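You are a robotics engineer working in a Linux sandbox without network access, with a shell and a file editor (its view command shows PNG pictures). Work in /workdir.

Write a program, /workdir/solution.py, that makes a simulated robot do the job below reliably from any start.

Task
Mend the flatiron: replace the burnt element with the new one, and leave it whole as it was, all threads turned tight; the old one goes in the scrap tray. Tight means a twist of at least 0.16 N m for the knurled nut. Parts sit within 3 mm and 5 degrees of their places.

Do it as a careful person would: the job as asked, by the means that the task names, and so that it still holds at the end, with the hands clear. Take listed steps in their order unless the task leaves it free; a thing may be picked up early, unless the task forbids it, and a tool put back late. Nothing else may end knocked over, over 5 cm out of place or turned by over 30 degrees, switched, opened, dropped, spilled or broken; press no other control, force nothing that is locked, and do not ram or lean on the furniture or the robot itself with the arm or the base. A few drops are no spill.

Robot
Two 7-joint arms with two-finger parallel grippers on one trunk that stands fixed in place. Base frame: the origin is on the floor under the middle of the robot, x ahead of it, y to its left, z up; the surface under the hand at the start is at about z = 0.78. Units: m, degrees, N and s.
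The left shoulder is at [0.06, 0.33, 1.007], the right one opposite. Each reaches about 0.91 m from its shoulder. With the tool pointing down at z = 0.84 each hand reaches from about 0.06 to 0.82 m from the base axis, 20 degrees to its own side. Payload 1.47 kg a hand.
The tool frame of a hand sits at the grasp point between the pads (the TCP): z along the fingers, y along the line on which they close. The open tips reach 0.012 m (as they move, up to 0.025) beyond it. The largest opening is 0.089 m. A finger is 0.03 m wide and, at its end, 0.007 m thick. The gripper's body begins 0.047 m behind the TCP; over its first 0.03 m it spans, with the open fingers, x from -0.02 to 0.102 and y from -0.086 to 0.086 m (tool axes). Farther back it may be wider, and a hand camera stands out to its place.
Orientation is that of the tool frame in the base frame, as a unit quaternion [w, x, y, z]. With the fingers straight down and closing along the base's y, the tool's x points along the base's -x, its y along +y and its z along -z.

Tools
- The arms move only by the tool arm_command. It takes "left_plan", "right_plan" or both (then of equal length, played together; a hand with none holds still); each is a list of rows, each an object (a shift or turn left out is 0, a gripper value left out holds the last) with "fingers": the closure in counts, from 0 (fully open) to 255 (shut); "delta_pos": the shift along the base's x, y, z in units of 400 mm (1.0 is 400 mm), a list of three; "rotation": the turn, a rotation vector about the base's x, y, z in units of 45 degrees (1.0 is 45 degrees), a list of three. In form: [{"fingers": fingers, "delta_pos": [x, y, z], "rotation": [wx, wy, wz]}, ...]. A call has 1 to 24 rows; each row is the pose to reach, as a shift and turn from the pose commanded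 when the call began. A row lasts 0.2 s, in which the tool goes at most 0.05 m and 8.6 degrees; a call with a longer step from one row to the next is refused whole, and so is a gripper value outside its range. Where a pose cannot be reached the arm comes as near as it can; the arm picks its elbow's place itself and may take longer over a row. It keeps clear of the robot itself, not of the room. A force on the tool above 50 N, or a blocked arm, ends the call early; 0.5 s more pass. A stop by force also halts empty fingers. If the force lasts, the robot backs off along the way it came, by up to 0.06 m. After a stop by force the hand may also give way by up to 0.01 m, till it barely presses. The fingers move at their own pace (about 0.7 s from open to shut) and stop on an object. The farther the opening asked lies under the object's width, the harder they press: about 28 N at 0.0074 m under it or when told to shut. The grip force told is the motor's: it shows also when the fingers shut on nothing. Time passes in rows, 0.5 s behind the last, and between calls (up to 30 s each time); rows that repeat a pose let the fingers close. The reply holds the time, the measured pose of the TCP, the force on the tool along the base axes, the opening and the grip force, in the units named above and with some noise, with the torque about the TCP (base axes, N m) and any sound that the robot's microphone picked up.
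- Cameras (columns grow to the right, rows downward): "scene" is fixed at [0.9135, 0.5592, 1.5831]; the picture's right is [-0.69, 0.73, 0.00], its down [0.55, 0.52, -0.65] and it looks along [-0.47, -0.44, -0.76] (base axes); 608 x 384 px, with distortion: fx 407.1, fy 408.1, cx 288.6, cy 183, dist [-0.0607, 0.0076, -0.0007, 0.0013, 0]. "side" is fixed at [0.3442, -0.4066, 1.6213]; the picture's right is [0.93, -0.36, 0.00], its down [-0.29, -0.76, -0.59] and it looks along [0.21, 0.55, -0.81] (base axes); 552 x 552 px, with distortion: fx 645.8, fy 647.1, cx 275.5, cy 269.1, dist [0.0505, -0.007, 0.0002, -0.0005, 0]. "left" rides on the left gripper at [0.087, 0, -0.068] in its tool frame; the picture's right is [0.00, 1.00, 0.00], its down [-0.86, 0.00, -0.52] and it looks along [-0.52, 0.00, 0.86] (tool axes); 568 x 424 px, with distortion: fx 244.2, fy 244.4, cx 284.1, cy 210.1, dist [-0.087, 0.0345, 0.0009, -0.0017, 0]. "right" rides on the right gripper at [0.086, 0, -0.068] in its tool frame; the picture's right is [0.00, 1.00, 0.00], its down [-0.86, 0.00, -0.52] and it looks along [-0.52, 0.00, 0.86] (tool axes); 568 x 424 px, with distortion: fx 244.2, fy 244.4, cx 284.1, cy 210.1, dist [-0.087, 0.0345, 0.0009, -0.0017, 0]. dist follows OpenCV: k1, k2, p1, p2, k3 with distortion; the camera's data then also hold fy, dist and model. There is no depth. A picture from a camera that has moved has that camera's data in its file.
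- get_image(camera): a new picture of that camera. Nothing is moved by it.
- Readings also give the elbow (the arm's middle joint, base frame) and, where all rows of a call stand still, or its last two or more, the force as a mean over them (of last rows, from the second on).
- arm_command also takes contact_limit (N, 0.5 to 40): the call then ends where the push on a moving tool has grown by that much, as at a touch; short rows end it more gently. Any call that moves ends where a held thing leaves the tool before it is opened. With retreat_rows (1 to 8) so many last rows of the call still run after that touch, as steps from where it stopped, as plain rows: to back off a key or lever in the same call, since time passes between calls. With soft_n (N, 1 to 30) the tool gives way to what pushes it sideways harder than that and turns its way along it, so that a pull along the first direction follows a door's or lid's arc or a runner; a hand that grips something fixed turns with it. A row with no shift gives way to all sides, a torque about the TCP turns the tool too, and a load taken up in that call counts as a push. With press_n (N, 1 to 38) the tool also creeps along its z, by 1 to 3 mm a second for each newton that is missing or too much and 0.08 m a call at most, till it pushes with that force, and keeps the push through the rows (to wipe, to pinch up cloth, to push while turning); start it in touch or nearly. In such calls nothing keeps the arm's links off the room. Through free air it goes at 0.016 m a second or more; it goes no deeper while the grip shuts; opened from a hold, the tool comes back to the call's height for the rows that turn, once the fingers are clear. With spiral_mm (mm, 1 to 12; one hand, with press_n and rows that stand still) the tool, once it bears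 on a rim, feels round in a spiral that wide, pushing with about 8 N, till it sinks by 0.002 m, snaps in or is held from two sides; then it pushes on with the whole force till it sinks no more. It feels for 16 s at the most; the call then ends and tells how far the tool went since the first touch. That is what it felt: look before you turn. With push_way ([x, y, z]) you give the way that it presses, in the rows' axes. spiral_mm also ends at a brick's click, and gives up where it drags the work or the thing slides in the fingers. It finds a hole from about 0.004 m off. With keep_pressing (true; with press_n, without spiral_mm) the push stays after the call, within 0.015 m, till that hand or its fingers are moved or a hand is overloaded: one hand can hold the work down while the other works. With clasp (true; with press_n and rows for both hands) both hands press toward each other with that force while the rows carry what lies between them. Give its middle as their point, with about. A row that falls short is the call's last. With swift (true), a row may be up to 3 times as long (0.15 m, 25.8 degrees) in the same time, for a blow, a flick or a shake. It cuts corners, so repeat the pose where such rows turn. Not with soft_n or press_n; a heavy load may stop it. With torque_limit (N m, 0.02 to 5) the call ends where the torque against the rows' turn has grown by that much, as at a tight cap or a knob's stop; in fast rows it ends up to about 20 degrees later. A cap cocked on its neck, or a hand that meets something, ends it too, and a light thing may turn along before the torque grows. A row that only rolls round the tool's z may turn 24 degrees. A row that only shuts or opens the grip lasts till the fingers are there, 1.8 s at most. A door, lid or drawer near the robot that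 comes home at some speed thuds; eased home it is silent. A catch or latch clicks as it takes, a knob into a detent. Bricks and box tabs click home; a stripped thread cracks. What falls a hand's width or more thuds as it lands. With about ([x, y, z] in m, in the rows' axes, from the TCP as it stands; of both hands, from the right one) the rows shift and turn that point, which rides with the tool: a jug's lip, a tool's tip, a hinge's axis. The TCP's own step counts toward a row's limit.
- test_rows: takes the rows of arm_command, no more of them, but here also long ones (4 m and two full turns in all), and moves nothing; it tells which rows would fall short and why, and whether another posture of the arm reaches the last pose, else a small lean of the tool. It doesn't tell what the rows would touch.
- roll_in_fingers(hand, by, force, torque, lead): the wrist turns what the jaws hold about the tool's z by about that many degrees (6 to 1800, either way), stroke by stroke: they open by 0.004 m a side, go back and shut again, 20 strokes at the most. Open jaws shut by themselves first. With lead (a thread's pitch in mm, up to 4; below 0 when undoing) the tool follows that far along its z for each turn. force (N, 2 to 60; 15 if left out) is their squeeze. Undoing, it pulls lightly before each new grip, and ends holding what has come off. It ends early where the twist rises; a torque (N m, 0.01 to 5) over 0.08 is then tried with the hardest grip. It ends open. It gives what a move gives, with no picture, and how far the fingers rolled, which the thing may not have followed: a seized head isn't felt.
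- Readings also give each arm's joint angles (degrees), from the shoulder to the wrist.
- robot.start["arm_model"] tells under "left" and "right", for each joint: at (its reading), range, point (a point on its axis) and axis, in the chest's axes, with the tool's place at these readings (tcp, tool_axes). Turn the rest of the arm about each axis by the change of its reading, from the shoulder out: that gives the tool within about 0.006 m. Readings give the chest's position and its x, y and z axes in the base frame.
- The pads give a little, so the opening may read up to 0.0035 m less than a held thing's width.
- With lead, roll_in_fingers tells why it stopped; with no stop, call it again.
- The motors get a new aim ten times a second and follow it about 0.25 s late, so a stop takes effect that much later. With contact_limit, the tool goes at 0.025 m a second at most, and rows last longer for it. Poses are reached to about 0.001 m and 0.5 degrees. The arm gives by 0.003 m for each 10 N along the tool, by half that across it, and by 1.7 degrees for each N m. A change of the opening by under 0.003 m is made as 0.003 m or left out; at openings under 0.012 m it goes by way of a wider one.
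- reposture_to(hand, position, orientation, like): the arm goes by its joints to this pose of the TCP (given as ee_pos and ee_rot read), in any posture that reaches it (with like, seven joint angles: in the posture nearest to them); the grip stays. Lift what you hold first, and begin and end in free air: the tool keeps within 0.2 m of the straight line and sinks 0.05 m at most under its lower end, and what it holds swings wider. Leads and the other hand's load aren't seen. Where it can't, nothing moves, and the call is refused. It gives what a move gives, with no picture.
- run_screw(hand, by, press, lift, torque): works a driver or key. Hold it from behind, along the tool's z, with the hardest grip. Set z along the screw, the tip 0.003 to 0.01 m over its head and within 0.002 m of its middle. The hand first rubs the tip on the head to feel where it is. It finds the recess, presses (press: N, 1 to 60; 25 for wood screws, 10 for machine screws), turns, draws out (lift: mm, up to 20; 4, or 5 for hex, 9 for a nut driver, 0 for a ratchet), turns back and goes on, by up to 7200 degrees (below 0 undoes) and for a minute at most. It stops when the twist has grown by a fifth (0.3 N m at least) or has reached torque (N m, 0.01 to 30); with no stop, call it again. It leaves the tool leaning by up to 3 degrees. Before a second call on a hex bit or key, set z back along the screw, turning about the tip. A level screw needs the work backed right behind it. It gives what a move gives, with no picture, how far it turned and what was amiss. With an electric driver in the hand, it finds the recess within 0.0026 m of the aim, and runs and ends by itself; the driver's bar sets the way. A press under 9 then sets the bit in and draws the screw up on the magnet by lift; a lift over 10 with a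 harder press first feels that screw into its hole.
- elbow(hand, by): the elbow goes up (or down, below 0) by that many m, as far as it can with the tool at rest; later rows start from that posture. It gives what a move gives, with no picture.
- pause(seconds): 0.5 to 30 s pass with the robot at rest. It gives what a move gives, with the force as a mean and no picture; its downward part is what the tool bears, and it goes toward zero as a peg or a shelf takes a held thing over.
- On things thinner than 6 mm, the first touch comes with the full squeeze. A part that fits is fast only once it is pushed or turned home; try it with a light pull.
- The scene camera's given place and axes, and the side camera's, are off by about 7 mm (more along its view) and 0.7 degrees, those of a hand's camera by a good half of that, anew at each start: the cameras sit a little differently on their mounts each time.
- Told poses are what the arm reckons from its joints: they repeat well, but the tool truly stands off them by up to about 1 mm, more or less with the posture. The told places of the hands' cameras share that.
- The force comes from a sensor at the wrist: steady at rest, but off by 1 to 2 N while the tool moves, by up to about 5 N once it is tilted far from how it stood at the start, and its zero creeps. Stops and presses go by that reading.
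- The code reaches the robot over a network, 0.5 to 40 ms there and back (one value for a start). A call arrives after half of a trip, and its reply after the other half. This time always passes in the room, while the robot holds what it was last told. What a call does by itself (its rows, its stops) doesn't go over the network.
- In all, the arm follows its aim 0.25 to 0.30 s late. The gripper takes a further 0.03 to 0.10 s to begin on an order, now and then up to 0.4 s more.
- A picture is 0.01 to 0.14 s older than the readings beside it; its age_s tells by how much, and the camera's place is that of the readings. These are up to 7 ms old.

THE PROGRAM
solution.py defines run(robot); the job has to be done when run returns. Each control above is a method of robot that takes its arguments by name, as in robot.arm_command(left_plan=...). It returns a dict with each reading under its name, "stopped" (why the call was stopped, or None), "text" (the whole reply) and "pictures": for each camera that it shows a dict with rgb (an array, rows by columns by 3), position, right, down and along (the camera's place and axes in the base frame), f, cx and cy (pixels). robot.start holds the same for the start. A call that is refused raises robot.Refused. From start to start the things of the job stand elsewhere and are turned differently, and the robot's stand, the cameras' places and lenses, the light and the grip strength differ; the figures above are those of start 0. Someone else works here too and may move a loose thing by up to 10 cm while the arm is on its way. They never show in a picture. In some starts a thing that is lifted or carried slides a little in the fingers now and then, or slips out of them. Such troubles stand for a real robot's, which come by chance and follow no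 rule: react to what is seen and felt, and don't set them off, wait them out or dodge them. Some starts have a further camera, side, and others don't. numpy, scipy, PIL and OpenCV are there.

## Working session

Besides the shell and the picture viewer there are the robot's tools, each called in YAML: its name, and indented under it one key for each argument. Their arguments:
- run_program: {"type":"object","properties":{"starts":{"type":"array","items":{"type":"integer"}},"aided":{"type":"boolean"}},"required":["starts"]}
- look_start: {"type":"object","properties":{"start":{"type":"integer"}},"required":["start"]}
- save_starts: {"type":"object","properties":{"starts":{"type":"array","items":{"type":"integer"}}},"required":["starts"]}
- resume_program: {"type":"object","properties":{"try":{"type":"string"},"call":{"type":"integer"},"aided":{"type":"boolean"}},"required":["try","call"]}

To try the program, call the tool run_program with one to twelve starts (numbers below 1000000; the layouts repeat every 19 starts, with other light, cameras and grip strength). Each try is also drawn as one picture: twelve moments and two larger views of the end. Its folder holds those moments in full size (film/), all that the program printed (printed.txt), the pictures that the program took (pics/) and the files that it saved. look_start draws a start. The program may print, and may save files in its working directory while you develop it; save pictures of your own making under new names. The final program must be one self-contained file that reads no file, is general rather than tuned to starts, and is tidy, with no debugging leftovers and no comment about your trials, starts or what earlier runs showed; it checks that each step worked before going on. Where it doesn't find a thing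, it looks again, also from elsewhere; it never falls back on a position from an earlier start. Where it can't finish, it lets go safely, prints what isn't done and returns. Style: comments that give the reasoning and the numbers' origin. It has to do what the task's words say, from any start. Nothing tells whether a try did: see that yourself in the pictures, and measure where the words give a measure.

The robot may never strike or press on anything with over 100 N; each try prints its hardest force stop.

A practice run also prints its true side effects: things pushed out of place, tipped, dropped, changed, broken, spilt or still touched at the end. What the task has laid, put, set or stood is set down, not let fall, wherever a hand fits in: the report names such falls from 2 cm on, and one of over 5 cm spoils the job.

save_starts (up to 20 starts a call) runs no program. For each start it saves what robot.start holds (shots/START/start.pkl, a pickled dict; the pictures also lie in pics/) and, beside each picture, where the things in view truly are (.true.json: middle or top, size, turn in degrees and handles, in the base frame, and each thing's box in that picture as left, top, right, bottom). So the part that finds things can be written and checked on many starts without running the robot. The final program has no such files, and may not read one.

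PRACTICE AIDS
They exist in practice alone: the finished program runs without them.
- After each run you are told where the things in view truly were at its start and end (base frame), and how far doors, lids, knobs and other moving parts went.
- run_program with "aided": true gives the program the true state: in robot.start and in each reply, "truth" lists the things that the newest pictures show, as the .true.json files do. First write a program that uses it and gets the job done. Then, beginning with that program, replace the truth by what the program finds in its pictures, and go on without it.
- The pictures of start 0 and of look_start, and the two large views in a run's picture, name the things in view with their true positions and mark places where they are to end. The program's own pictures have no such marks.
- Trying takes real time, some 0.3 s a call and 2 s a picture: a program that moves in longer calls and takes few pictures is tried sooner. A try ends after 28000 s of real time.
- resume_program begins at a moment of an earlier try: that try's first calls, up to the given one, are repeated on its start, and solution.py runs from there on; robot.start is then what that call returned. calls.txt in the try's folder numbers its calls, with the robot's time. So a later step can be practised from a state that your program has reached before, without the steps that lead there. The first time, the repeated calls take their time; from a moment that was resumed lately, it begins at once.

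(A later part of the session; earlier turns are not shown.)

```bash
cd /workdir && ls && wc -l src/* && cat build.sh
```

```text
build.sh
dev
pics
runs
shots
solution.py
src
start0
v
   85 src/a_geom.py
  112 src/b_shape.py
   94 src/c_parts.py
  297 src/d_vision.py
  176 src/e_hand.py
  135 src/f_table.py
  717 src/g_job.py
 1616 total
#!/bin/bash
# ./build.sh [dev [extra.py]] -> solution.py
cd /workdir
python3 - "$@" <<'P'
import glob,sys
s='\n'.join(open(f).read() for f in sorted(glob.glob('src/[a-g]_*.py')))
if len(sys.argv)>1:
    for f in ['dev/log.py']+sys.argv[2:]: s+='\n'+open(f).read()
compile(s,'solution.py','exec'); open('solution.py','w').write(s); print(s.count('\n'),'lines')
P
```

```bash
cd /workdir && sed -n 1,520p src/g_job.py
```

```text
# ---------------------------------------------------------------- the job

CLEAR = CARRY + TIPS + 3 * MM        # the empty hand travels this high
HIGH = CLEAR + 35 * MM               # from here the finger tips pass the studs even in a sagging swing
GAPE = 55 * MM                       # 8 mm a side round the widest grip, the hood's dial
NUT_SEAT = 104 * MM
THREAD = 6.1 * MM                    # a nut's way from tight to free, at 1 mm a turn
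STROKE = 2 * ROLL_END
LEAD = STROKE / 360 * MM
TIGHT = 0.21                         # N m: 0.16 is asked, and the reading is good to 0.03

# Where holes are tried round the studs, nearest first: a honeycomb as fine as their play.
AIMS = sorted((np.array([i + j / 2, j * 0.866]) * 1.3 * MM for i in range(-2, 3) for j in range(-2, 3)
               if abs(i + j) <= 2), key=lambda aim: norm(aim * [1, 1.1]))

SURE, LIKELY = 0.5, 0.3              # scores of a fit: beyond doubt; enough if nothing fits better
UPRIGHT = (3, 3, 0.5, 0.5, 0.5, 3)   # doubts (see Thing) for what stands on a level top
ASKEW = (6, 6, 8, 8, 6, 4)           # and for what may lie across something
IN_HAND = (3, 0.5, 3, 0.7, 4, 1)     # the pads centre a part, but let it slide and nod


def leaned(pose, pitch=0, roll=0):
    """A hand's pose leaned about the finger tips, and raised so that their corners go no lower."""
    lift = 11 * MM * abs(np.sin(np.radians(pitch)))
    return pose @ shift(0, 0, lift - TIPS) @ turn(roll * X) @ turn(pitch * Y) @ shift(0, 0, TIPS)


class Part(Thing):
    """Something to grip. In mm: its seat on the base (x, z), the TCP's place on it (x, z), its
    width there, how far above its underside the holes begin, and how far it droops when held.
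    `lean` is the hand's pitch in that grip, and `weight` is in N."""

    def __init__(self, shape, seat, grip, width, hole_height=0, lean=0, droop=0, weight=1.5):
        super().__init__(shape, np.eye(4), UPRIGHT)
        self.seat = shift(seat[0] * MM, 0, seat[1] * MM)
        self.width, self.droop, self.weight = width * MM, droop * MM, weight
        self.holes = level([(x, 0) for x in ((0,) if shape is NUT else STUDS)], hole_height) * MM
        self.spot = None
        self.leans = []  # further grips that its spot has to leave room for
        place = shift(grip[0] * MM, 0, grip[1] * MM)
        self.grip = self.usual = leaned(place, lean)
        # Further grips, for a part that lies awkwardly: turned, leaned, and for a nut also off the
        # pads' middle (mm, pitch). A lean of 60 degrees lets a thing on its side be set upright.
        ways = [(0, 0), (0, -15), (0, 15), (0, -30), (0, 30)]
        if shape is NUT:
            ways = [(0, 0), (7, 0), (0, -15), (7, 15), (5, -30), (5, -60)]
        yaws = range(0, 360, 15 if shape in (NUT, HOOD) else 180)
        self.grips = [self.usual] + [leaned(place @ turn(yaw * Z) @ shift(off * MM * X), pitch)
                                     for off, pitch in ways for yaw in yaws]
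        if shape is HANDLE:  # by the front post, with one finger under the bar
            self.grips += [leaned(flat(50 * MM, 0, 35.5 * MM, yaw) @ shift(5 * MM * X), pitch)
                           for pitch in (-60, -70) for yaw in (90, -90)]

    @property
    def on_edge(self):
        return self.shape is NUT and tilt_of(self.pose) > 15

    def grips_as_it_lies(self):
        """A nut that leans or stands on its rim is taken like a flat one, across its level diameter."""
        if not self.on_edge:
            return self.grips
        (x, y), low, _ = self.extent(self.pose)
        stand = flat(x, y, max(low, TABLE), np.degrees(np.arctan2(*self.pose[1::-1, 2])))
        return [inv(self.pose) @ stand @ grip for grip in self.grips if abs(grip[0, 1]) < 0.01]

    @property
    def carry_height(self):
        return CARRY + max(self.grip[2, 3], self.usual[2, 3]) + self.droop

    def hand_above(self, pose):
        """Where the hand carries the part, level, over this pose."""
        hand = turn(yaw_of(pose) * Z) @ self.grip
        hand[:3, 3] = *(pose @ self.grip)[:2, 3], self.carry_height
        return hand

    def lies_at(self, pose, within):
        return norm(carry(self.pose, self.holes) - carry(pose, self.holes)).max() < within


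class Job:
    def __init__(self, robot):
        self.robot, self.hand = robot, Hand(robot, "left")
        self.nuts = [Part(NUT, (x, NUT_SEAT / MM), (0, 27.5), 25.4) for x in STUDS]
        for nut in self.nuts:
            nut.doubt = (3, 3, 0.5, 0.5, 0.5, 0)
        self.handle = Part(HANDLE, (0, 34), (0, 74), 23.9)
        self.hood = Part(HOOD, (0, 8), (0, 54), 37.2, hole_height=24)
        self.plate = Part(PLATE, (0, 10.5), (0, 34.5), 12.7, weight=5)
        self.covers = [self.handle, self.hood, self.plate]
        # An element is held by its terminal block, so its nose droops. The wrist leans back, to
        # clear the rear stud; more for the burnt one, so that the arm reaches farther into the tray.
        self.burnt = Part(BURNT, (0, 8), (-79, 30), 34.1, lean=-18, droop=12)
        self.new = Part(NEW, (0, 8), (-81, 30), 34.1, lean=-5, droop=12)
        self.new.doubt = ASKEW
        self.iron = Part(BASE, (0, 0), (0, 108), 23.9)
        self.iron.doubt = (3, 3, 0.2, 0, 0, 2)
        self.mat, self.tray = (Thing(shape, np.eye(4), (5, 5, 0.2, 0, 0, 3)) for shape in (MAT, TRAY))
        self.stack, self.aside = [], [self.new]
        self.restack([self.burnt, self.plate, self.hood, self.handle, *self.nuts])
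        self.held = self.hold = None  # the part in the hand, and its pose there
        self.table = None
        self.taken = []     # spots that proved not to be free
        self.blocked = []   # poses of the hand at which a grip failed
        self.moved = False  # whether anything has moved since the spots were planned
        self.sides = cycle((0, 30, -30))

    def restack(self, stack):
        """Note what is on the base now, and make the iron's model to match."""
        self.aside = [part for part in dict.fromkeys(self.aside + self.stack) if part not in stack]
        self.stack = stack
        self.iron.shape = Shape("iron").add(BASE, np.eye(4))
        for part in stack[stack.index(self.hood) if self.hood in stack else 0:]:
            self.iron.shape.add(part.shape, part.seat)

    def unstack(self, part):
        self.restack([other for other in self.stack if other is not part])

    def seat_of(self, part):
        return self.iron.pose @ part.seat

    def around(self, thing):
        """The things that may hide some of this one."""
        return [other for other in (self.iron, *self.aside) if other is not thing]

    def credit(self, thing, pose):
        """How far a fit is believed. A loose part lies neither inside another thing nor in its place
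        (several share one outline), nor in mid air; and look-alikes abound in the clutter."""
        if thing not in self.aside or thing is self.held:
            return 1
        middle, low, high = thing.extent(pose)
        top = np.r_[middle, high]
        if low > TABLE + 45 * MM and norm(middle - self.iron.pose[:2, 3]) > 0.1:
            return 0
        for other in self.around(thing) + self.stack:
            if norm((pose - other.pose)[:3, 3]) < 22 * MM or other.hides([top], top + Z)[0]:
                return 0
        return 0.6 if self.table and middle[0] > self.table.back + 0.05 else 1

    # ---- looking

    def survey(self, turned=0):
        """Two views of the whole work area, from over the table's edge."""
        views = []
        for y in (0.42, 0.08):
            self.travel(flat(0.45, y, 1.10, 180 + turned))
            views.append(self.hand.look())
        return views

    def circle(self, point, rolls):
        """Views of a place from several sides, with the camera short of the clutter."""
        x, y, views = min(point[0], self.table.back - 0.08) if self.table else point[0], point[1], []
        for roll in rolls:
            self.travel(flat(x, y, 0.99, self.hand.bearing((x, y)) + roll), spare=0.04)
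            views.append(self.hand.look())
        return views

    def match(self, thing, guesses, views, least, doubt=None, reach=4 * MM):
        """Fit a thing from these guesses, and take the pose if it scores at least this much."""
        others, credit = self.around(thing), partial(self.credit, thing)
        found = best_fit(thing.shape, guesses, doubt or thing.doubt, views, others, reach, credit)
        if self.table and thing in self.aside and thing is not self.held:
            # One view tells heights poorly. What lies nearly flat lies flat, on the table or the mat.
            ground = self.table.at(self.table.heights([self.mat]), found.pose[:3, 3])
            if found.score and tilt_of(found.pose) < 4 and found.pose[2, 3] < ground + 2.5 * MM:
                pose = flat(*found.pose[:2, 3], ground, yaw_of(found.pose))
                found = best_fit(thing.shape, [pose], (3, 3, 0, 0, 0, thing.doubt[5]), views, others, reach)
        if found.score < least or found.seen < 20:
            return False
        thing.pose = found.pose
        return True

    def scan(self, thing, views, area=WORK_AREA, least=LIKELY, loose=False):
        """Find a thing anywhere in an area of the table. A loose part may also lie on something
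        flat, on the hood or on the handle, hang on the studs, lean, or have fallen over."""
        doubt, guesses = thing.doubt, [thing.pose]
        height = {self.iron: 4, self.tray: 0, self.mat: 0, self.new: 15}.get(thing, 2)
        lies = [(STILL, height)]  # tilt, and height above the table in mm
        if loose:
            doubt = ASKEW[:5] + (4 * (thing.shape is not NUT),)
            guesses.append(at_height(thing.pose, SOLE + STUD_TIP - thing.holes[0, 2]))
            lies = [(STILL, z) for z in (2, 16, 38)] + [(STILL, 108)] * (thing.shape is NUT)
            if thing.shape in (NUT, HANDLE):
                lies += [(roll * X, 13) for roll in (-90, -45, 45, 90)]
            else:
                lies += [(way * tilt, z) for way in (-1, 1) for tilt, z in ((25 * X, 22), (20 * Y, 35))]
        for tilt, z in lies:
            shape = Shape(thing.shape.name).add(thing.shape, turn(tilt))
            yaws = [yaw_of(thing.pose)] if thing.shape is NUT and not tilt.any() else range(0, 360, 6)
            places = [place @ turn(tilt) for place in search(shape, views, area, TABLE + z * MM, 6, yaws)]
            guesses += sorted(places, key=lambda place: -self.credit(thing, place))[:3]
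        return self.match(thing, guesses, views, least, doubt, 6 * MM)

    def calibrate(self):
        """Find the iron, and from it and its mat, seen from five sides, how the camera truly sits."""
        for turned in (0, 25, -20):
            self.hand.lens.error = np.eye(4)
            views = self.survey(turned)
            for thing, z in ((self.iron, SOLE), (self.mat, TABLE)):
                guesses = search(thing.shape, views, WORK_AREA, z)
                rough = best_fit(thing.shape, guesses, (8, 8, 3, 0, 0, 4), views, reach=8 * MM).pose
                thing.pose = flat(*rough[:2, 3], z, yaw_of(rough))
            close = self.circle(self.iron.pose[:3, 3], (-90, 25, 140))
            views += close
            mount = (3, 3, 5, 0.5, 0.5, 0.5)
            fit([self.mat], views, 10 * MM, [self.iron], mount)
            # The iron looks much alike either way round, so both ways are fitted to the end.
            area, yaws = square(self.iron.pose, 0.03), yaw_of(self.iron.pose) + np.arange(-12, 13, 3)
            ways = [best_fit(self.iron.shape, search(self.iron.shape, close, area, SOLE, 2, yaws + way),
                             self.iron.doubt, close, reach=3 * MM) for way in (0, 180)]
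            self.iron.pose = max(ways, key=lambda way: way.score).pose
            fit([self.iron, self.mat], views, 2 * MM, lens_doubt=mount)
            if self.iron.score > LIKELY and self.mat.score > SURE:
                return views
        raise Trouble("the iron was not found")

    def discover_new(self, views):
        """Find the new element, and believe it only if close views agree; returns those views.
        It is first sought level with the iron, since the leaflet behind shows pictures of it."""
        strip = (WORK_AREA[0], self.mat.pose[0, 3] + 0.15, *WORK_AREA[2:])
        for turned, area, least in ((0, strip, SURE), (25, WORK_AREA, 0.4), (-20, strip, LIKELY)):
            if self.scan(self.new, self.survey(turned) if turned else views, area, 0.2, loose=True):
                close = self.circle(self.new.pose[:3, 3], np.array([140, -70]) + turned)
                if self.match(self.new, [self.new.pose], close, least, reach=6 * MM):
                    return close
        raise Trouble("the new element was not found")

    def hunt(self, thing):
        """Look for a thing that is not where it was: near there first, then everywhere, and each
        time from other sides."""
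        side, loose = next(self.sides), thing in self.aside
        views = self.circle(thing.pose[:3, 3], np.array([-110, 10, 130]) + side)
        misled = len(self.blocked) > 1  # grips have failed there: it may be something else that looks like it
        if not misled and self.scan(thing, views, square(thing.pose, 0.14), SURE, loose):
            return
        if not self.scan(thing, views + self.survey(side), WORK_AREA, LIKELY, loose):
            raise Trouble(f"the {thing.shape.name} was not found")

    def viewpoint(self, thing):
        """From above its grip; for what has none in reach, with the camera looking outward."""
        if isinstance(thing, Part):
            pose = thing.pose @ (self.choose_grip(thing) if thing in self.aside else thing.usual)
            pose = flat(*pose[:2, 3], CLEAR, yaw_of(pose))
            if self.hand.spare(pose) > -0.04:
                return pose
        return flat(*thing.pose[:2, 3], 0.99, self.hand.bearing(thing.pose[:3, 3]) + 140)

    def find(self, thing):
        """Go over a thing and take its pose afresh, since anything may have been moved."""
        if thing in self.stack:
            thing = self.iron
        before = thing.pose
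        for _ in range(4):
            start = thing.pose
            self.travel(self.viewpoint(thing))
            views = [self.hand.look()]
            if not (self.match(thing, [start], views, SURE) or self.scan(thing, views, square(start, 0.12))):
                self.hunt(thing)
                if thing in self.aside:  # it may have fallen over, which a single view does not show
                    break
            elif thing.off(start) < 15 * MM:
                break
        else:
            raise Trouble(f"the {thing.shape.name} could not be made out")
        for part in self.stack:
            part.pose = self.seat_of(part)
        if thing.off(before) > 15 * MM:
            self.moved, self.taken = True, []
            if thing is self.iron:
                self.scan(self.mat, views, square(self.mat.pose, 0.12))

    def measure_hold(self):
        """Find how the held part sits in the fingers; returns the view, or None if it can't be told."""
        part, view = self.held, self.hand.look()
        part.pose = view.hand @ self.hold
        doubt = {NUT: (3, 0.5, 3, 0.3, 3, 0), HOOD: (2, 0.5, 3, 0.7, 4, 4)}.get(part.shape, IN_HAND)
        if not self.match(part, [part.pose], [view], 0.3, doubt):
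            return None
        self.hold = inv(view.hand) @ part.pose
        return view

    # ---- moving parts

    def travel(self, target, spare=SPARE):
        """Go to a pose above the studs, or as near to it as the arm reaches."""
        hand = self.hand
        target = hand.nearest(target, spare)
        offset, spin = step_between(hand.aim, target)
        if self.held in (self.new, self.burnt):
            sides = [hand.roll_at(pose) + hand.bearing(pose[:3, 3]) > 0 for pose in (hand.aim, target)]
            if sides[0] != sides[1] and norm(spin) > 20:
                # The long nose swings out toward the clutter at the back, so turn near the table's edge.
                x, y, z = (hand.aim + target)[:3, 3] / 2
                hand.steer(shift(min(x, self.table.back - 0.19), y, z) @ turn_of(self.held.grip))
        elif not self.held and (norm(offset) > 0.06 or norm(spin) > 20):
            if hand.aim[2, 3] < HIGH - 2 * MM:
                hand.slide(hand.nearest(at_height(hand.aim, HIGH)))
            hand.swing(hand.nearest(at_height(target, max(HIGH, target[2, 3]))))
        offset, spin = step_between(hand.aim, target)
        if norm(offset) > 0.3 * MM or norm(spin) > 0.3:
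            hand.steer(target)

    def descend(self, pose, within=2.5 * MM, touch=4):
        """Come down to a pose, feeling all the way; tells whether the hand got there."""
        hand = self.hand
        straight_down = norm((hand.aim - pose)[:2, 3]) < 4 * MM
        if straight_down or hand.slide(hand.nearest(stepped(pose, 0.03 * Z), 0), touch):
            hand.slide(pose, touch)
        return norm((hand.pose - pose)[:3, 3]) < within

    def choose_grip(self, part):
        """The handiest grip for a part as it lies: in reach, clear of the things about it, best
        also of whatever else is on the table, and unlike those that have failed."""
        table, grips = self.table, part.grips_as_it_lies()
        poses = part.pose @ np.array(grips)
        things = [*self.around(part), self.tray]
        wide = table.heights(things, 8 * MM)
        wide[~table.bare & (wide <= TABLE)] = TABLE + 16 * MM  # the element's rest is this high
        farthest = np.array([carry(pose, UNDERSIDE)[:, 0].max() for pose in poses])
        cost = (np.linspace(0, 1, len(poses))
                + 0.5 * self.hand.strained(poses)
                + 1 * ~table.clears(poses, wide)
                + 20 * np.clip(farthest - table.back - 0.06, 0, 0.1)
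                + 4 * ~table.clears(poses, table.heights(things, 2.5 * MM))
                + 8 * ~self.hand.reaches(shift(0, 0, 0.03) @ poses)
                + 16 * (poses[:, 2, 2] < 0.4))
        # Any but the usual grip means setting the part down in between, and only a nut needs little room.
        cost[0] -= 1 if part.shape is NUT else 6
        for failed in self.blocked:
            cost += 4 * (norm(np.array([carry(pose - failed, UNDERSIDE[::20]) for pose in poses])).mean(1) < 0.02)
        return grips[cost.argmin()]

    def grasp(self, part, pose):
        """Come down on a part and shut the fingers."""
        loose_nut = part.shape is NUT and part in self.aside  # may be taken higher up, beside something low
        if self.descend(pose, (8 if part.on_edge else 4.5 if loose_nut else 2.5) * MM):
            self.hand.fingers(0)
            if abs(self.hand.opening - part.width) < 3 * MM:
                self.blocked = []
                return
        self.blocked.append(pose)
        raise Trouble("the fingers did not get round it")

    def release(self):
        """Open the fingers and rise to where the hand clears the studs."""
        hand, part = self.hand, self.held
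        self.held, hand.empty = None, -np.inf
        if part:
            part.pose, part.grip = hand.pose @ self.hold, part.usual
        if abs(hand.opening - GAPE) > 3 * MM:
            hand.fingers(GAPE)
        if part and tilt_of(hand.aim) > 45:  # a finger may be under the handle's bar
            hand.slide(hand.aim @ shift(0, 0, 0.04))
        self.lift(CLEAR)

    def lift(self, height):
        """Rise to a height; slowly near the studs, where a part may jam and lift the iron."""
        hand = self.hand
        if height - hand.aim[2, 3] < 2 * MM:
            return
        at_studs = norm((hand.pose - self.iron.pose)[:2, 3]) < 0.1
        free = height if at_studs else min(height, hand.aim[2, 3] + 0.03)
        for _ in range(6):
            if hand.slide(at_height(hand.aim, free), self.held and self.held.weight + 5):
                break
            hand.rise(-3 * MM, touch=3)  # ease off, so that the next pull is reckoned from nothing again
        else:
            hand.sink(TABLE, 4)
            raise Slipped("it jammed on the way up, and was put back")
        if height - hand.aim[2, 3] > 2 * MM:
            hand.slide(hand.nearest(at_height(hand.aim, height)))

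    def pick(self, part):
        seated = part.lies_at(self.seat_of(part), 1 * MM)
        grip = part.usual if seated else self.choose_grip(part)
        if seated and part in self.nuts:
            self.unscrew(part)
        else:
            self.travel(at_height(part.pose @ grip, CLEAR))
            self.grasp(part, part.pose @ grip)
        if part.on_edge:  # set down with the hand leaned over halfway, it falls flat
            grip = leaned(part.usual, -50 if abs(grip[2, 2]) < 0.65 else 0)
        self.held, self.hold, part.grip = part, inv(grip), grip
        self.hand.empty = part.width - 5 * MM
        self.unstack(part)
        self.lift(part.carry_height)

    def bring_over(self, goal, place):
        """Carry the held part over its place (a function) at a thing that may be moved meanwhile."""
        for _ in range(3):
            self.travel(self.held.hand_above(place()))
            self.hand.raise_elbow()
            view, before = self.measure_hold(), goal.pose
            if view is None:
                raise Trouble("it hangs too crookedly in the fingers")
            in_sight = goal.edges(view, self.around(goal))[4].sum() > 40
            if in_sight and not self.match(goal, [before], [view], 0.3):
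                self.scan(goal, [view], square(before, 0.12))
            if goal.off(before) < 8 * MM:  # half hidden, it is not measured better than before
                goal.pose = before
                return place()
            self.moved = True
        raise Trouble(f"the {goal.shape.name} does not stay put")

    def lay(self, pose, ground, leeway=6 * MM):
        """Set the held part down at a pose and let go once it rests, unless something is in the way."""
        hand, part, target = self.hand, self.held, pose @ inv(self.hold)
        if self.descend(stepped(target, 5 * MM * Z)):
            hand.sink(target[2, 3] - 8 * MM, 3, step=2 * MM)
        if (hand.pose - target)[2, 3] > leeway:
            self.lift(part.carry_height)
            return False
        self.release()
        part.pose = flat(*part.pose[:2, 3], ground, yaw_of(part.pose))  # it has settled flat
        return True

    def park(self, part):
        unplanned = part.leans or part.grip is not part.usual or part in (self.burnt, self.new)
        for attempt in range(5):
            if attempt or unplanned or self.moved:
                try:
                    self.plan()
                except Trouble:
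                    if part.spot is None:  # otherwise its old spot is still the best there is
                        raise
            self.travel(part.hand_above(part.spot))
            if part.grip is part.usual:
                self.measure_hold()
            if self.lay(part.spot, TABLE, part.droop + (6 + 4 * attempt) * MM):  # it may hang lower than thought
                return
            self.taken.append(Thing(part.shape, part.spot))
        raise Trouble("no free spot was found for it")

    def parked(self, part):
        return part in self.aside and part.lies_at(part.spot, 12 * MM)

    def scrap_pose(self):
        """The burnt element in the tray, heel toward the arm, tipped sideways if the reach needs it."""
        for tip in sorted(range(-24, 25, 3), key=abs):
            height = (4 + 47 * abs(np.sin(np.radians(tip)))) * MM  # the tray's floor; half the element's width
            for end in (0, 180):
                pose = self.tray.pose @ flat(0, 0, height, end) @ turn(tip * X)
                nose_out = pose[:2, 0] @ (pose[:2, 3] - self.hand.shoulder[:2]) > 0
                if nose_out and self.hand.spare(stepped(pose, 0.03 * Z) @ self.burnt.grip) > SPARE:
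                    return pose
        raise Trouble("the scrap tray is out of reach")

    def scrap(self, part):
        part.spot = self.bring_over(self.tray, self.scrap_pose)
        if not self.lay(part.spot, TABLE + 4 * MM):
            raise Trouble("something is in the way")

    def scrapped(self, part):
        x, y, z = carry(inv(self.tray.pose) @ part.pose, [8 * MM, 0, 0])
        return part in self.aside and abs(x) < 0.035 and abs(y) < 0.03 and z < 0.014

    def mount(self, part):
        """Thread the held part onto the studs and lower it to its seat.

        The holes leave 1 mm of play. A miss holds the hand up, or makes the part nod in the
        fingers; then it is measured anew and tried a little to one side."""
        hand, seat = self.hand, self.bring_over(self.iron, partial(self.seat_of, part))
        entry = STUD_TIP - part.holes[0, 2] - part.seat[2, 3]
        depth = 9 * MM if part in self.nuts else 5 * MM  # a nut's chamfer takes in 3 mm of a near miss
        push = 3 if part is self.new else 5

        def height(above_seat):
            return (seat @ inv(self.hold))[2, 3] + above_seat

        for aim in AIMS:
            holes = carry(self.hold, part.holes)
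            hand.settle(seat @ shift(*aim, entry + 4 * MM) @ inv(self.hold), touch=3)
            hand.sink(height(entry - depth), push, step=2 * MM)
            if hand.pose[2, 3] < height(entry - 0.55 * depth):
                self.measure_hold()
                if (carry(self.hold, part.holes) - holes)[:, 2].max() < 2.5 * MM:
                    break
            self.lift(height(entry + 5 * MM))
            self.measure_hold()
        else:
            raise Trouble("its holes did not find the studs")
        if entry > 10 * MM:
            hand.sink(height(5 * MM), 6)
        if hand.pose[2, 3] < height(8 * MM):
            hand.sink(height(-6 * MM), 4, step=2 * MM)
        if part in self.nuts and hand.pose[2, 3] < height(-3.5 * MM):
            self.turn_over(part)
            raise Trouble("it slid past the thread, and has been turned over")
        if abs(hand.pose[2, 3] - height(0)) > 3.5 * MM:
            raise Trouble("it did not come to rest on its seat")
        self.release()
        part.pose = seat
        self.restack(self.stack + [part])

    def mounted(self, part):
        return part in self.stack

    def draw_in(self, part, needed):
        """Shift a part toward the shoulder, if the hand poses `needed` for it are out of reach."""
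        hand = self.hand
        way = max(((hand.nearest(pose, SPARE + 3 * MM) - pose)[:3, 3] for pose in needed), key=norm)
        if min(hand.spare(pose) for pose in needed) >= SPARE:
            return False
        leans = sorted(np.ndindex(13, 7), key=lambda k: abs(k[0] - 6) + 3 * abs(k[1] - 3))
        grips = [leaned(part.pose @ part.grip, 5 * (i - 6), 5 * (j - 3)) for i, j in leans]
        grip = next((pose for pose in grips if hand.spare(pose @ shift(0, 0, 0.03)) >= SPARE), None)
        if grip is None:
            raise Trouble(f"the {part.shape.name} is out of reach")
        self.travel(at_height(grip, CLEAR))
        self.grasp(part, grip)
        hand.rise(8 * MM, step=2 * MM)
        hand.slide(stepped(hand.aim, way), step=5 * MM)
        hand.slide(stepped(grip, way - 2 * MM * Z), step=2 * MM)
        part.pose, self.moved = stepped(part.pose, way), True
        self.release()
        return True

    def bring_iron_near(self):
        for _ in range(3):
            self.find(self.iron)
```

```bash
cd /workdir && sed -n 520,720p src/g_job.py
```

```text
            self.find(self.iron)
            if not self.draw_in(self.iron, [part.hand_above(part.pose) for part in self.stack]):
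                return
        raise Trouble("the iron is out of reach")

    def transfer(self, part, put, arrived, goal=None):
        """Find, take and put a part, till a fresh look shows that it has arrived."""
        mishap = None
        for _ in range(10):
            try:
                self.free_hand()
                seat, fell = self.seat_of(part), isinstance(mishap, Slipped)
                if fell and part.lies_at(at_height(seat, part.pose[2, 3]), 15 * MM):
                    part.pose = seat  # it has most likely slid down the studs: the fingers will tell
                else:
                    lost, mishap = mishap and part in self.aside, None
                    if lost:
                        self.hunt(part)
                    if goal:
                        self.find(goal)
                    if not lost and (goal is not self.iron or part in self.aside):
                        self.find(part)
                    if arrived(part) and not fell:  # what fell into place is still set down properly
                        return
                    level_part = part in self.aside and part not in self.nuts and tilt_of(part.pose) < 30
                    if level_part and self.draw_in(part, [stepped(part.pose @ part.usual, 0.03 * Z)]):
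                        continue
                self.pick(part)
                (put if part.grip is part.usual else self.park)(part)
                mishap = None
            except Trouble as trouble:
                print(f"{part.shape.name}: {trouble}")
                mishap = trouble
                if isinstance(trouble, Slipped):
                    self.unstack(part)
                    self.release()
        raise Trouble(f"the {part.shape.name} could not be put in its place")

    def free_hand(self):
        """Start afresh after a failed step: whatever is still held goes back to its spot."""
        if self.held:
            self.lift(self.held.carry_height)
            self.park(self.held)
        self.release()

    # ---- the nuts

    def take_nut(self, nut, roll):
        """Grip a nut on its stud, with the wrist at this roll."""
        place = self.seat_of(nut)[:3, 3]
        nut.pose = flat(*place, self.hand.bearing(place) + roll)
        self.travel(at_height(nut.pose, CLEAR))
        self.grasp(nut, nut.pose @ nut.grip)

    def unscrew(self, nut):
        """Turn it off stroke by stroke, following the thread, till a light pull lifts it."""
        hand = self.hand
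        self.take_nut(nut, -ROLL_END)
        binds = False
        for _ in range(13):
            if binds or nut.seat[2, 3] >= NUT_SEAT + THREAD:
                start = hand.aim
                if hand.rise(10 * MM, touch=6, step=2 * MM):
                    nut.seat[2, 3] = NUT_SEAT + THREAD
                    return
                hand.slide(start)
            back = -ROLL_END - hand.roll_at(hand.aim)
            if back < -10:
                hand.roll(back, nut.width + 7 * MM)
            # Only a tight nut gets the full twist: one that binds farther up would turn the iron.
            limit = {"torque_limit": 0.12} if nut.seat[2, 3] > NUT_SEAT else {}
            binds = not hand.roll(STROKE, 0, LEAD * Z, **limit)
            nut.seat[2, 3] = min(nut.seat[2, 3] + LEAD * (not binds), NUT_SEAT + THREAD)
        raise Trouble("it does not come off")

    def turn_over(self, nut):
        """A nut that has fallen may lie upside down. It looks the same, but does not take the thread.
        It is set down and rolled over in two goes of 80 degrees: onto its rim, then onto its other face."""
        hand = self.hand
        back, forth = nut.leans = [leaned(nut.usual @ shift(10 * MM * X), pitch) for pitch in (-60, 20)]
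        self.lift(nut.carry_height)
        self.park(nut)
        self.travel(at_height(nut.pose @ back, CLEAR))
        for _ in range(2):
            self.grasp(nut, nut.pose @ back)
            hand.rise(0.02)
            hand.slide(stepped(nut.pose @ forth, 0.02 * Z), touch=10)
            hand.raise_elbow()
            hand.sink(TABLE, 3, step=2 * MM)
            hand.fingers(GAPE)
            hand.rise(0.035)
            hand.slide(stepped(nut.pose @ back, 0.035 * Z), touch=10)
        self.release()

    def screw_on(self, nut):
        """Run a nut down till the twist rises, then turn it tight. Tells whether it is home."""
        hand = self.hand
        self.take_nut(nut, ROLL_END)
        for _ in range(12):
            sink = min(LEAD, nut.seat[2, 3] - NUT_SEAT)
            free = hand.roll(-STROKE, 0, -sink * Z, torque_limit=0.1)
            nut.seat[2, 3] -= sink
            if not free:
                return nut.seat[2, 3] < NUT_SEAT + 1.5 * MM and self.tighten(nut)
            hand.roll(STROKE, nut.width + 7 * MM)
        return False

    def tighten(self, nut):
        """Turn in small steps, reading the twist at rest. The pads ride over the knurls at about
        the twist that is wanted, so each fresh grip gets its chance."""
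        hand = self.hand
        nut.seat[2, 3] = NUT_SEAT
        for _ in range(4):
            hand.roll(max(-90 - hand.roll_at(hand.pose), 10), nut.width + 7 * MM)
            zero = hand.twist
            for _ in range(12):
                hand.roll(-4, 0, pace=2)
                if hand.twist - zero >= TIGHT:
                    return True
        return False

    def fasten(self, nut):
        for _ in range(3):
            self.transfer(nut, self.mount, self.mounted, self.iron)
            try:
                if self.screw_on(nut):
                    self.release()
                    return
            except Trouble as trouble:
                print(f"nut: {trouble}")
            self.transfer(nut, self.park, self.parked)
        raise Trouble("a nut could not be turned tight")

    # ---- the steps

    def prepare(self):
        """Clear the right hand away, find everything, and choose a spot for each part."""
        idle = Hand(self.robot, "right")
        idle.slide(stepped(idle.pose, np.array([0.30, -0.42, 1.12]) - idle.pose[:3, 3]))
        self.hand.fingers(0)
        views = self.calibrate()
        if not (self.scan(self.tray, views[:2]) or self.scan(self.tray, self.survey(25))):
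            raise Trouble("the scrap tray was not found")
        views += self.discover_new(views[:2])
        self.new.spot = self.new.pose
        self.table = Table(views, self.mat, self.tray, self.new)
        self.release()
        self.bring_iron_near()
        self.plan()

    def plan(self):
        """Choose a spot for the held part, and for each that has yet to come off the iron."""
        lying = [part for part in self.aside if part is not self.held]
        stripping = self.burnt in self.stack
        parts = [part for part in (self.burnt, self.new, self.hood, self.plate, self.handle, *self.nuts)
                 if part is self.held or (stripping and part in self.stack[1:])]
        needed = [self.seat_of(part) @ part.grip for part in (self.burnt, self.new)]
        needed += [part.pose @ part.grip for part in lying if part is not self.burnt]
        needed += [self.scrap_pose() @ self.burnt.grip] * stripping
        things = [self.mat, self.iron, self.tray, *lying, *self.taken]
        for part, spot in zip(parts, self.table.plan(parts, self.hand, things, self.iron.pose, needed)):
            part.spot = spot
        self.moved = False

    def steps(self):
        def step(verb, part, *how):
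            return f"{verb} the {part.shape.name}", partial(self.transfer, part, *how)

        return [("finding the things", self.prepare),
                *[step("taking off", part, self.park, self.parked) for part in self.nuts + self.covers],
                step("scrapping", self.burnt, self.scrap, self.scrapped, self.tray),
                *[step("fitting", part, self.mount, self.mounted, self.iron)
                  for part in [self.new] + self.covers[::-1]],
                *[("screwing a nut on", partial(self.fasten, nut)) for nut in self.nuts]]

    def withdraw(self):
        """Set down what is held, or at the worst lower it where it is, and take the hand away."""
        try:
            self.free_hand()
        except Trouble:
            with suppress(Trouble):
                self.hand.rise(-0.2, touch=4)
            self.release()
        self.travel(flat(0.40, 0.36, 1.10, 0))


def run(robot):
    job = Job(robot)
    steps = job.steps()
    try:
        while steps:
            steps[0][1]()
            steps.pop(0)
        print("The flatiron is mended, and the burnt element is in the scrap tray.")
    except (Trouble, robot.Refused) as trouble:
        print(f"Stopped: {trouble}. Not done: {', '.join(name for name, _ in steps)}.")
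    with suppress(Trouble, robot.Refused):
        job.withdraw()
```

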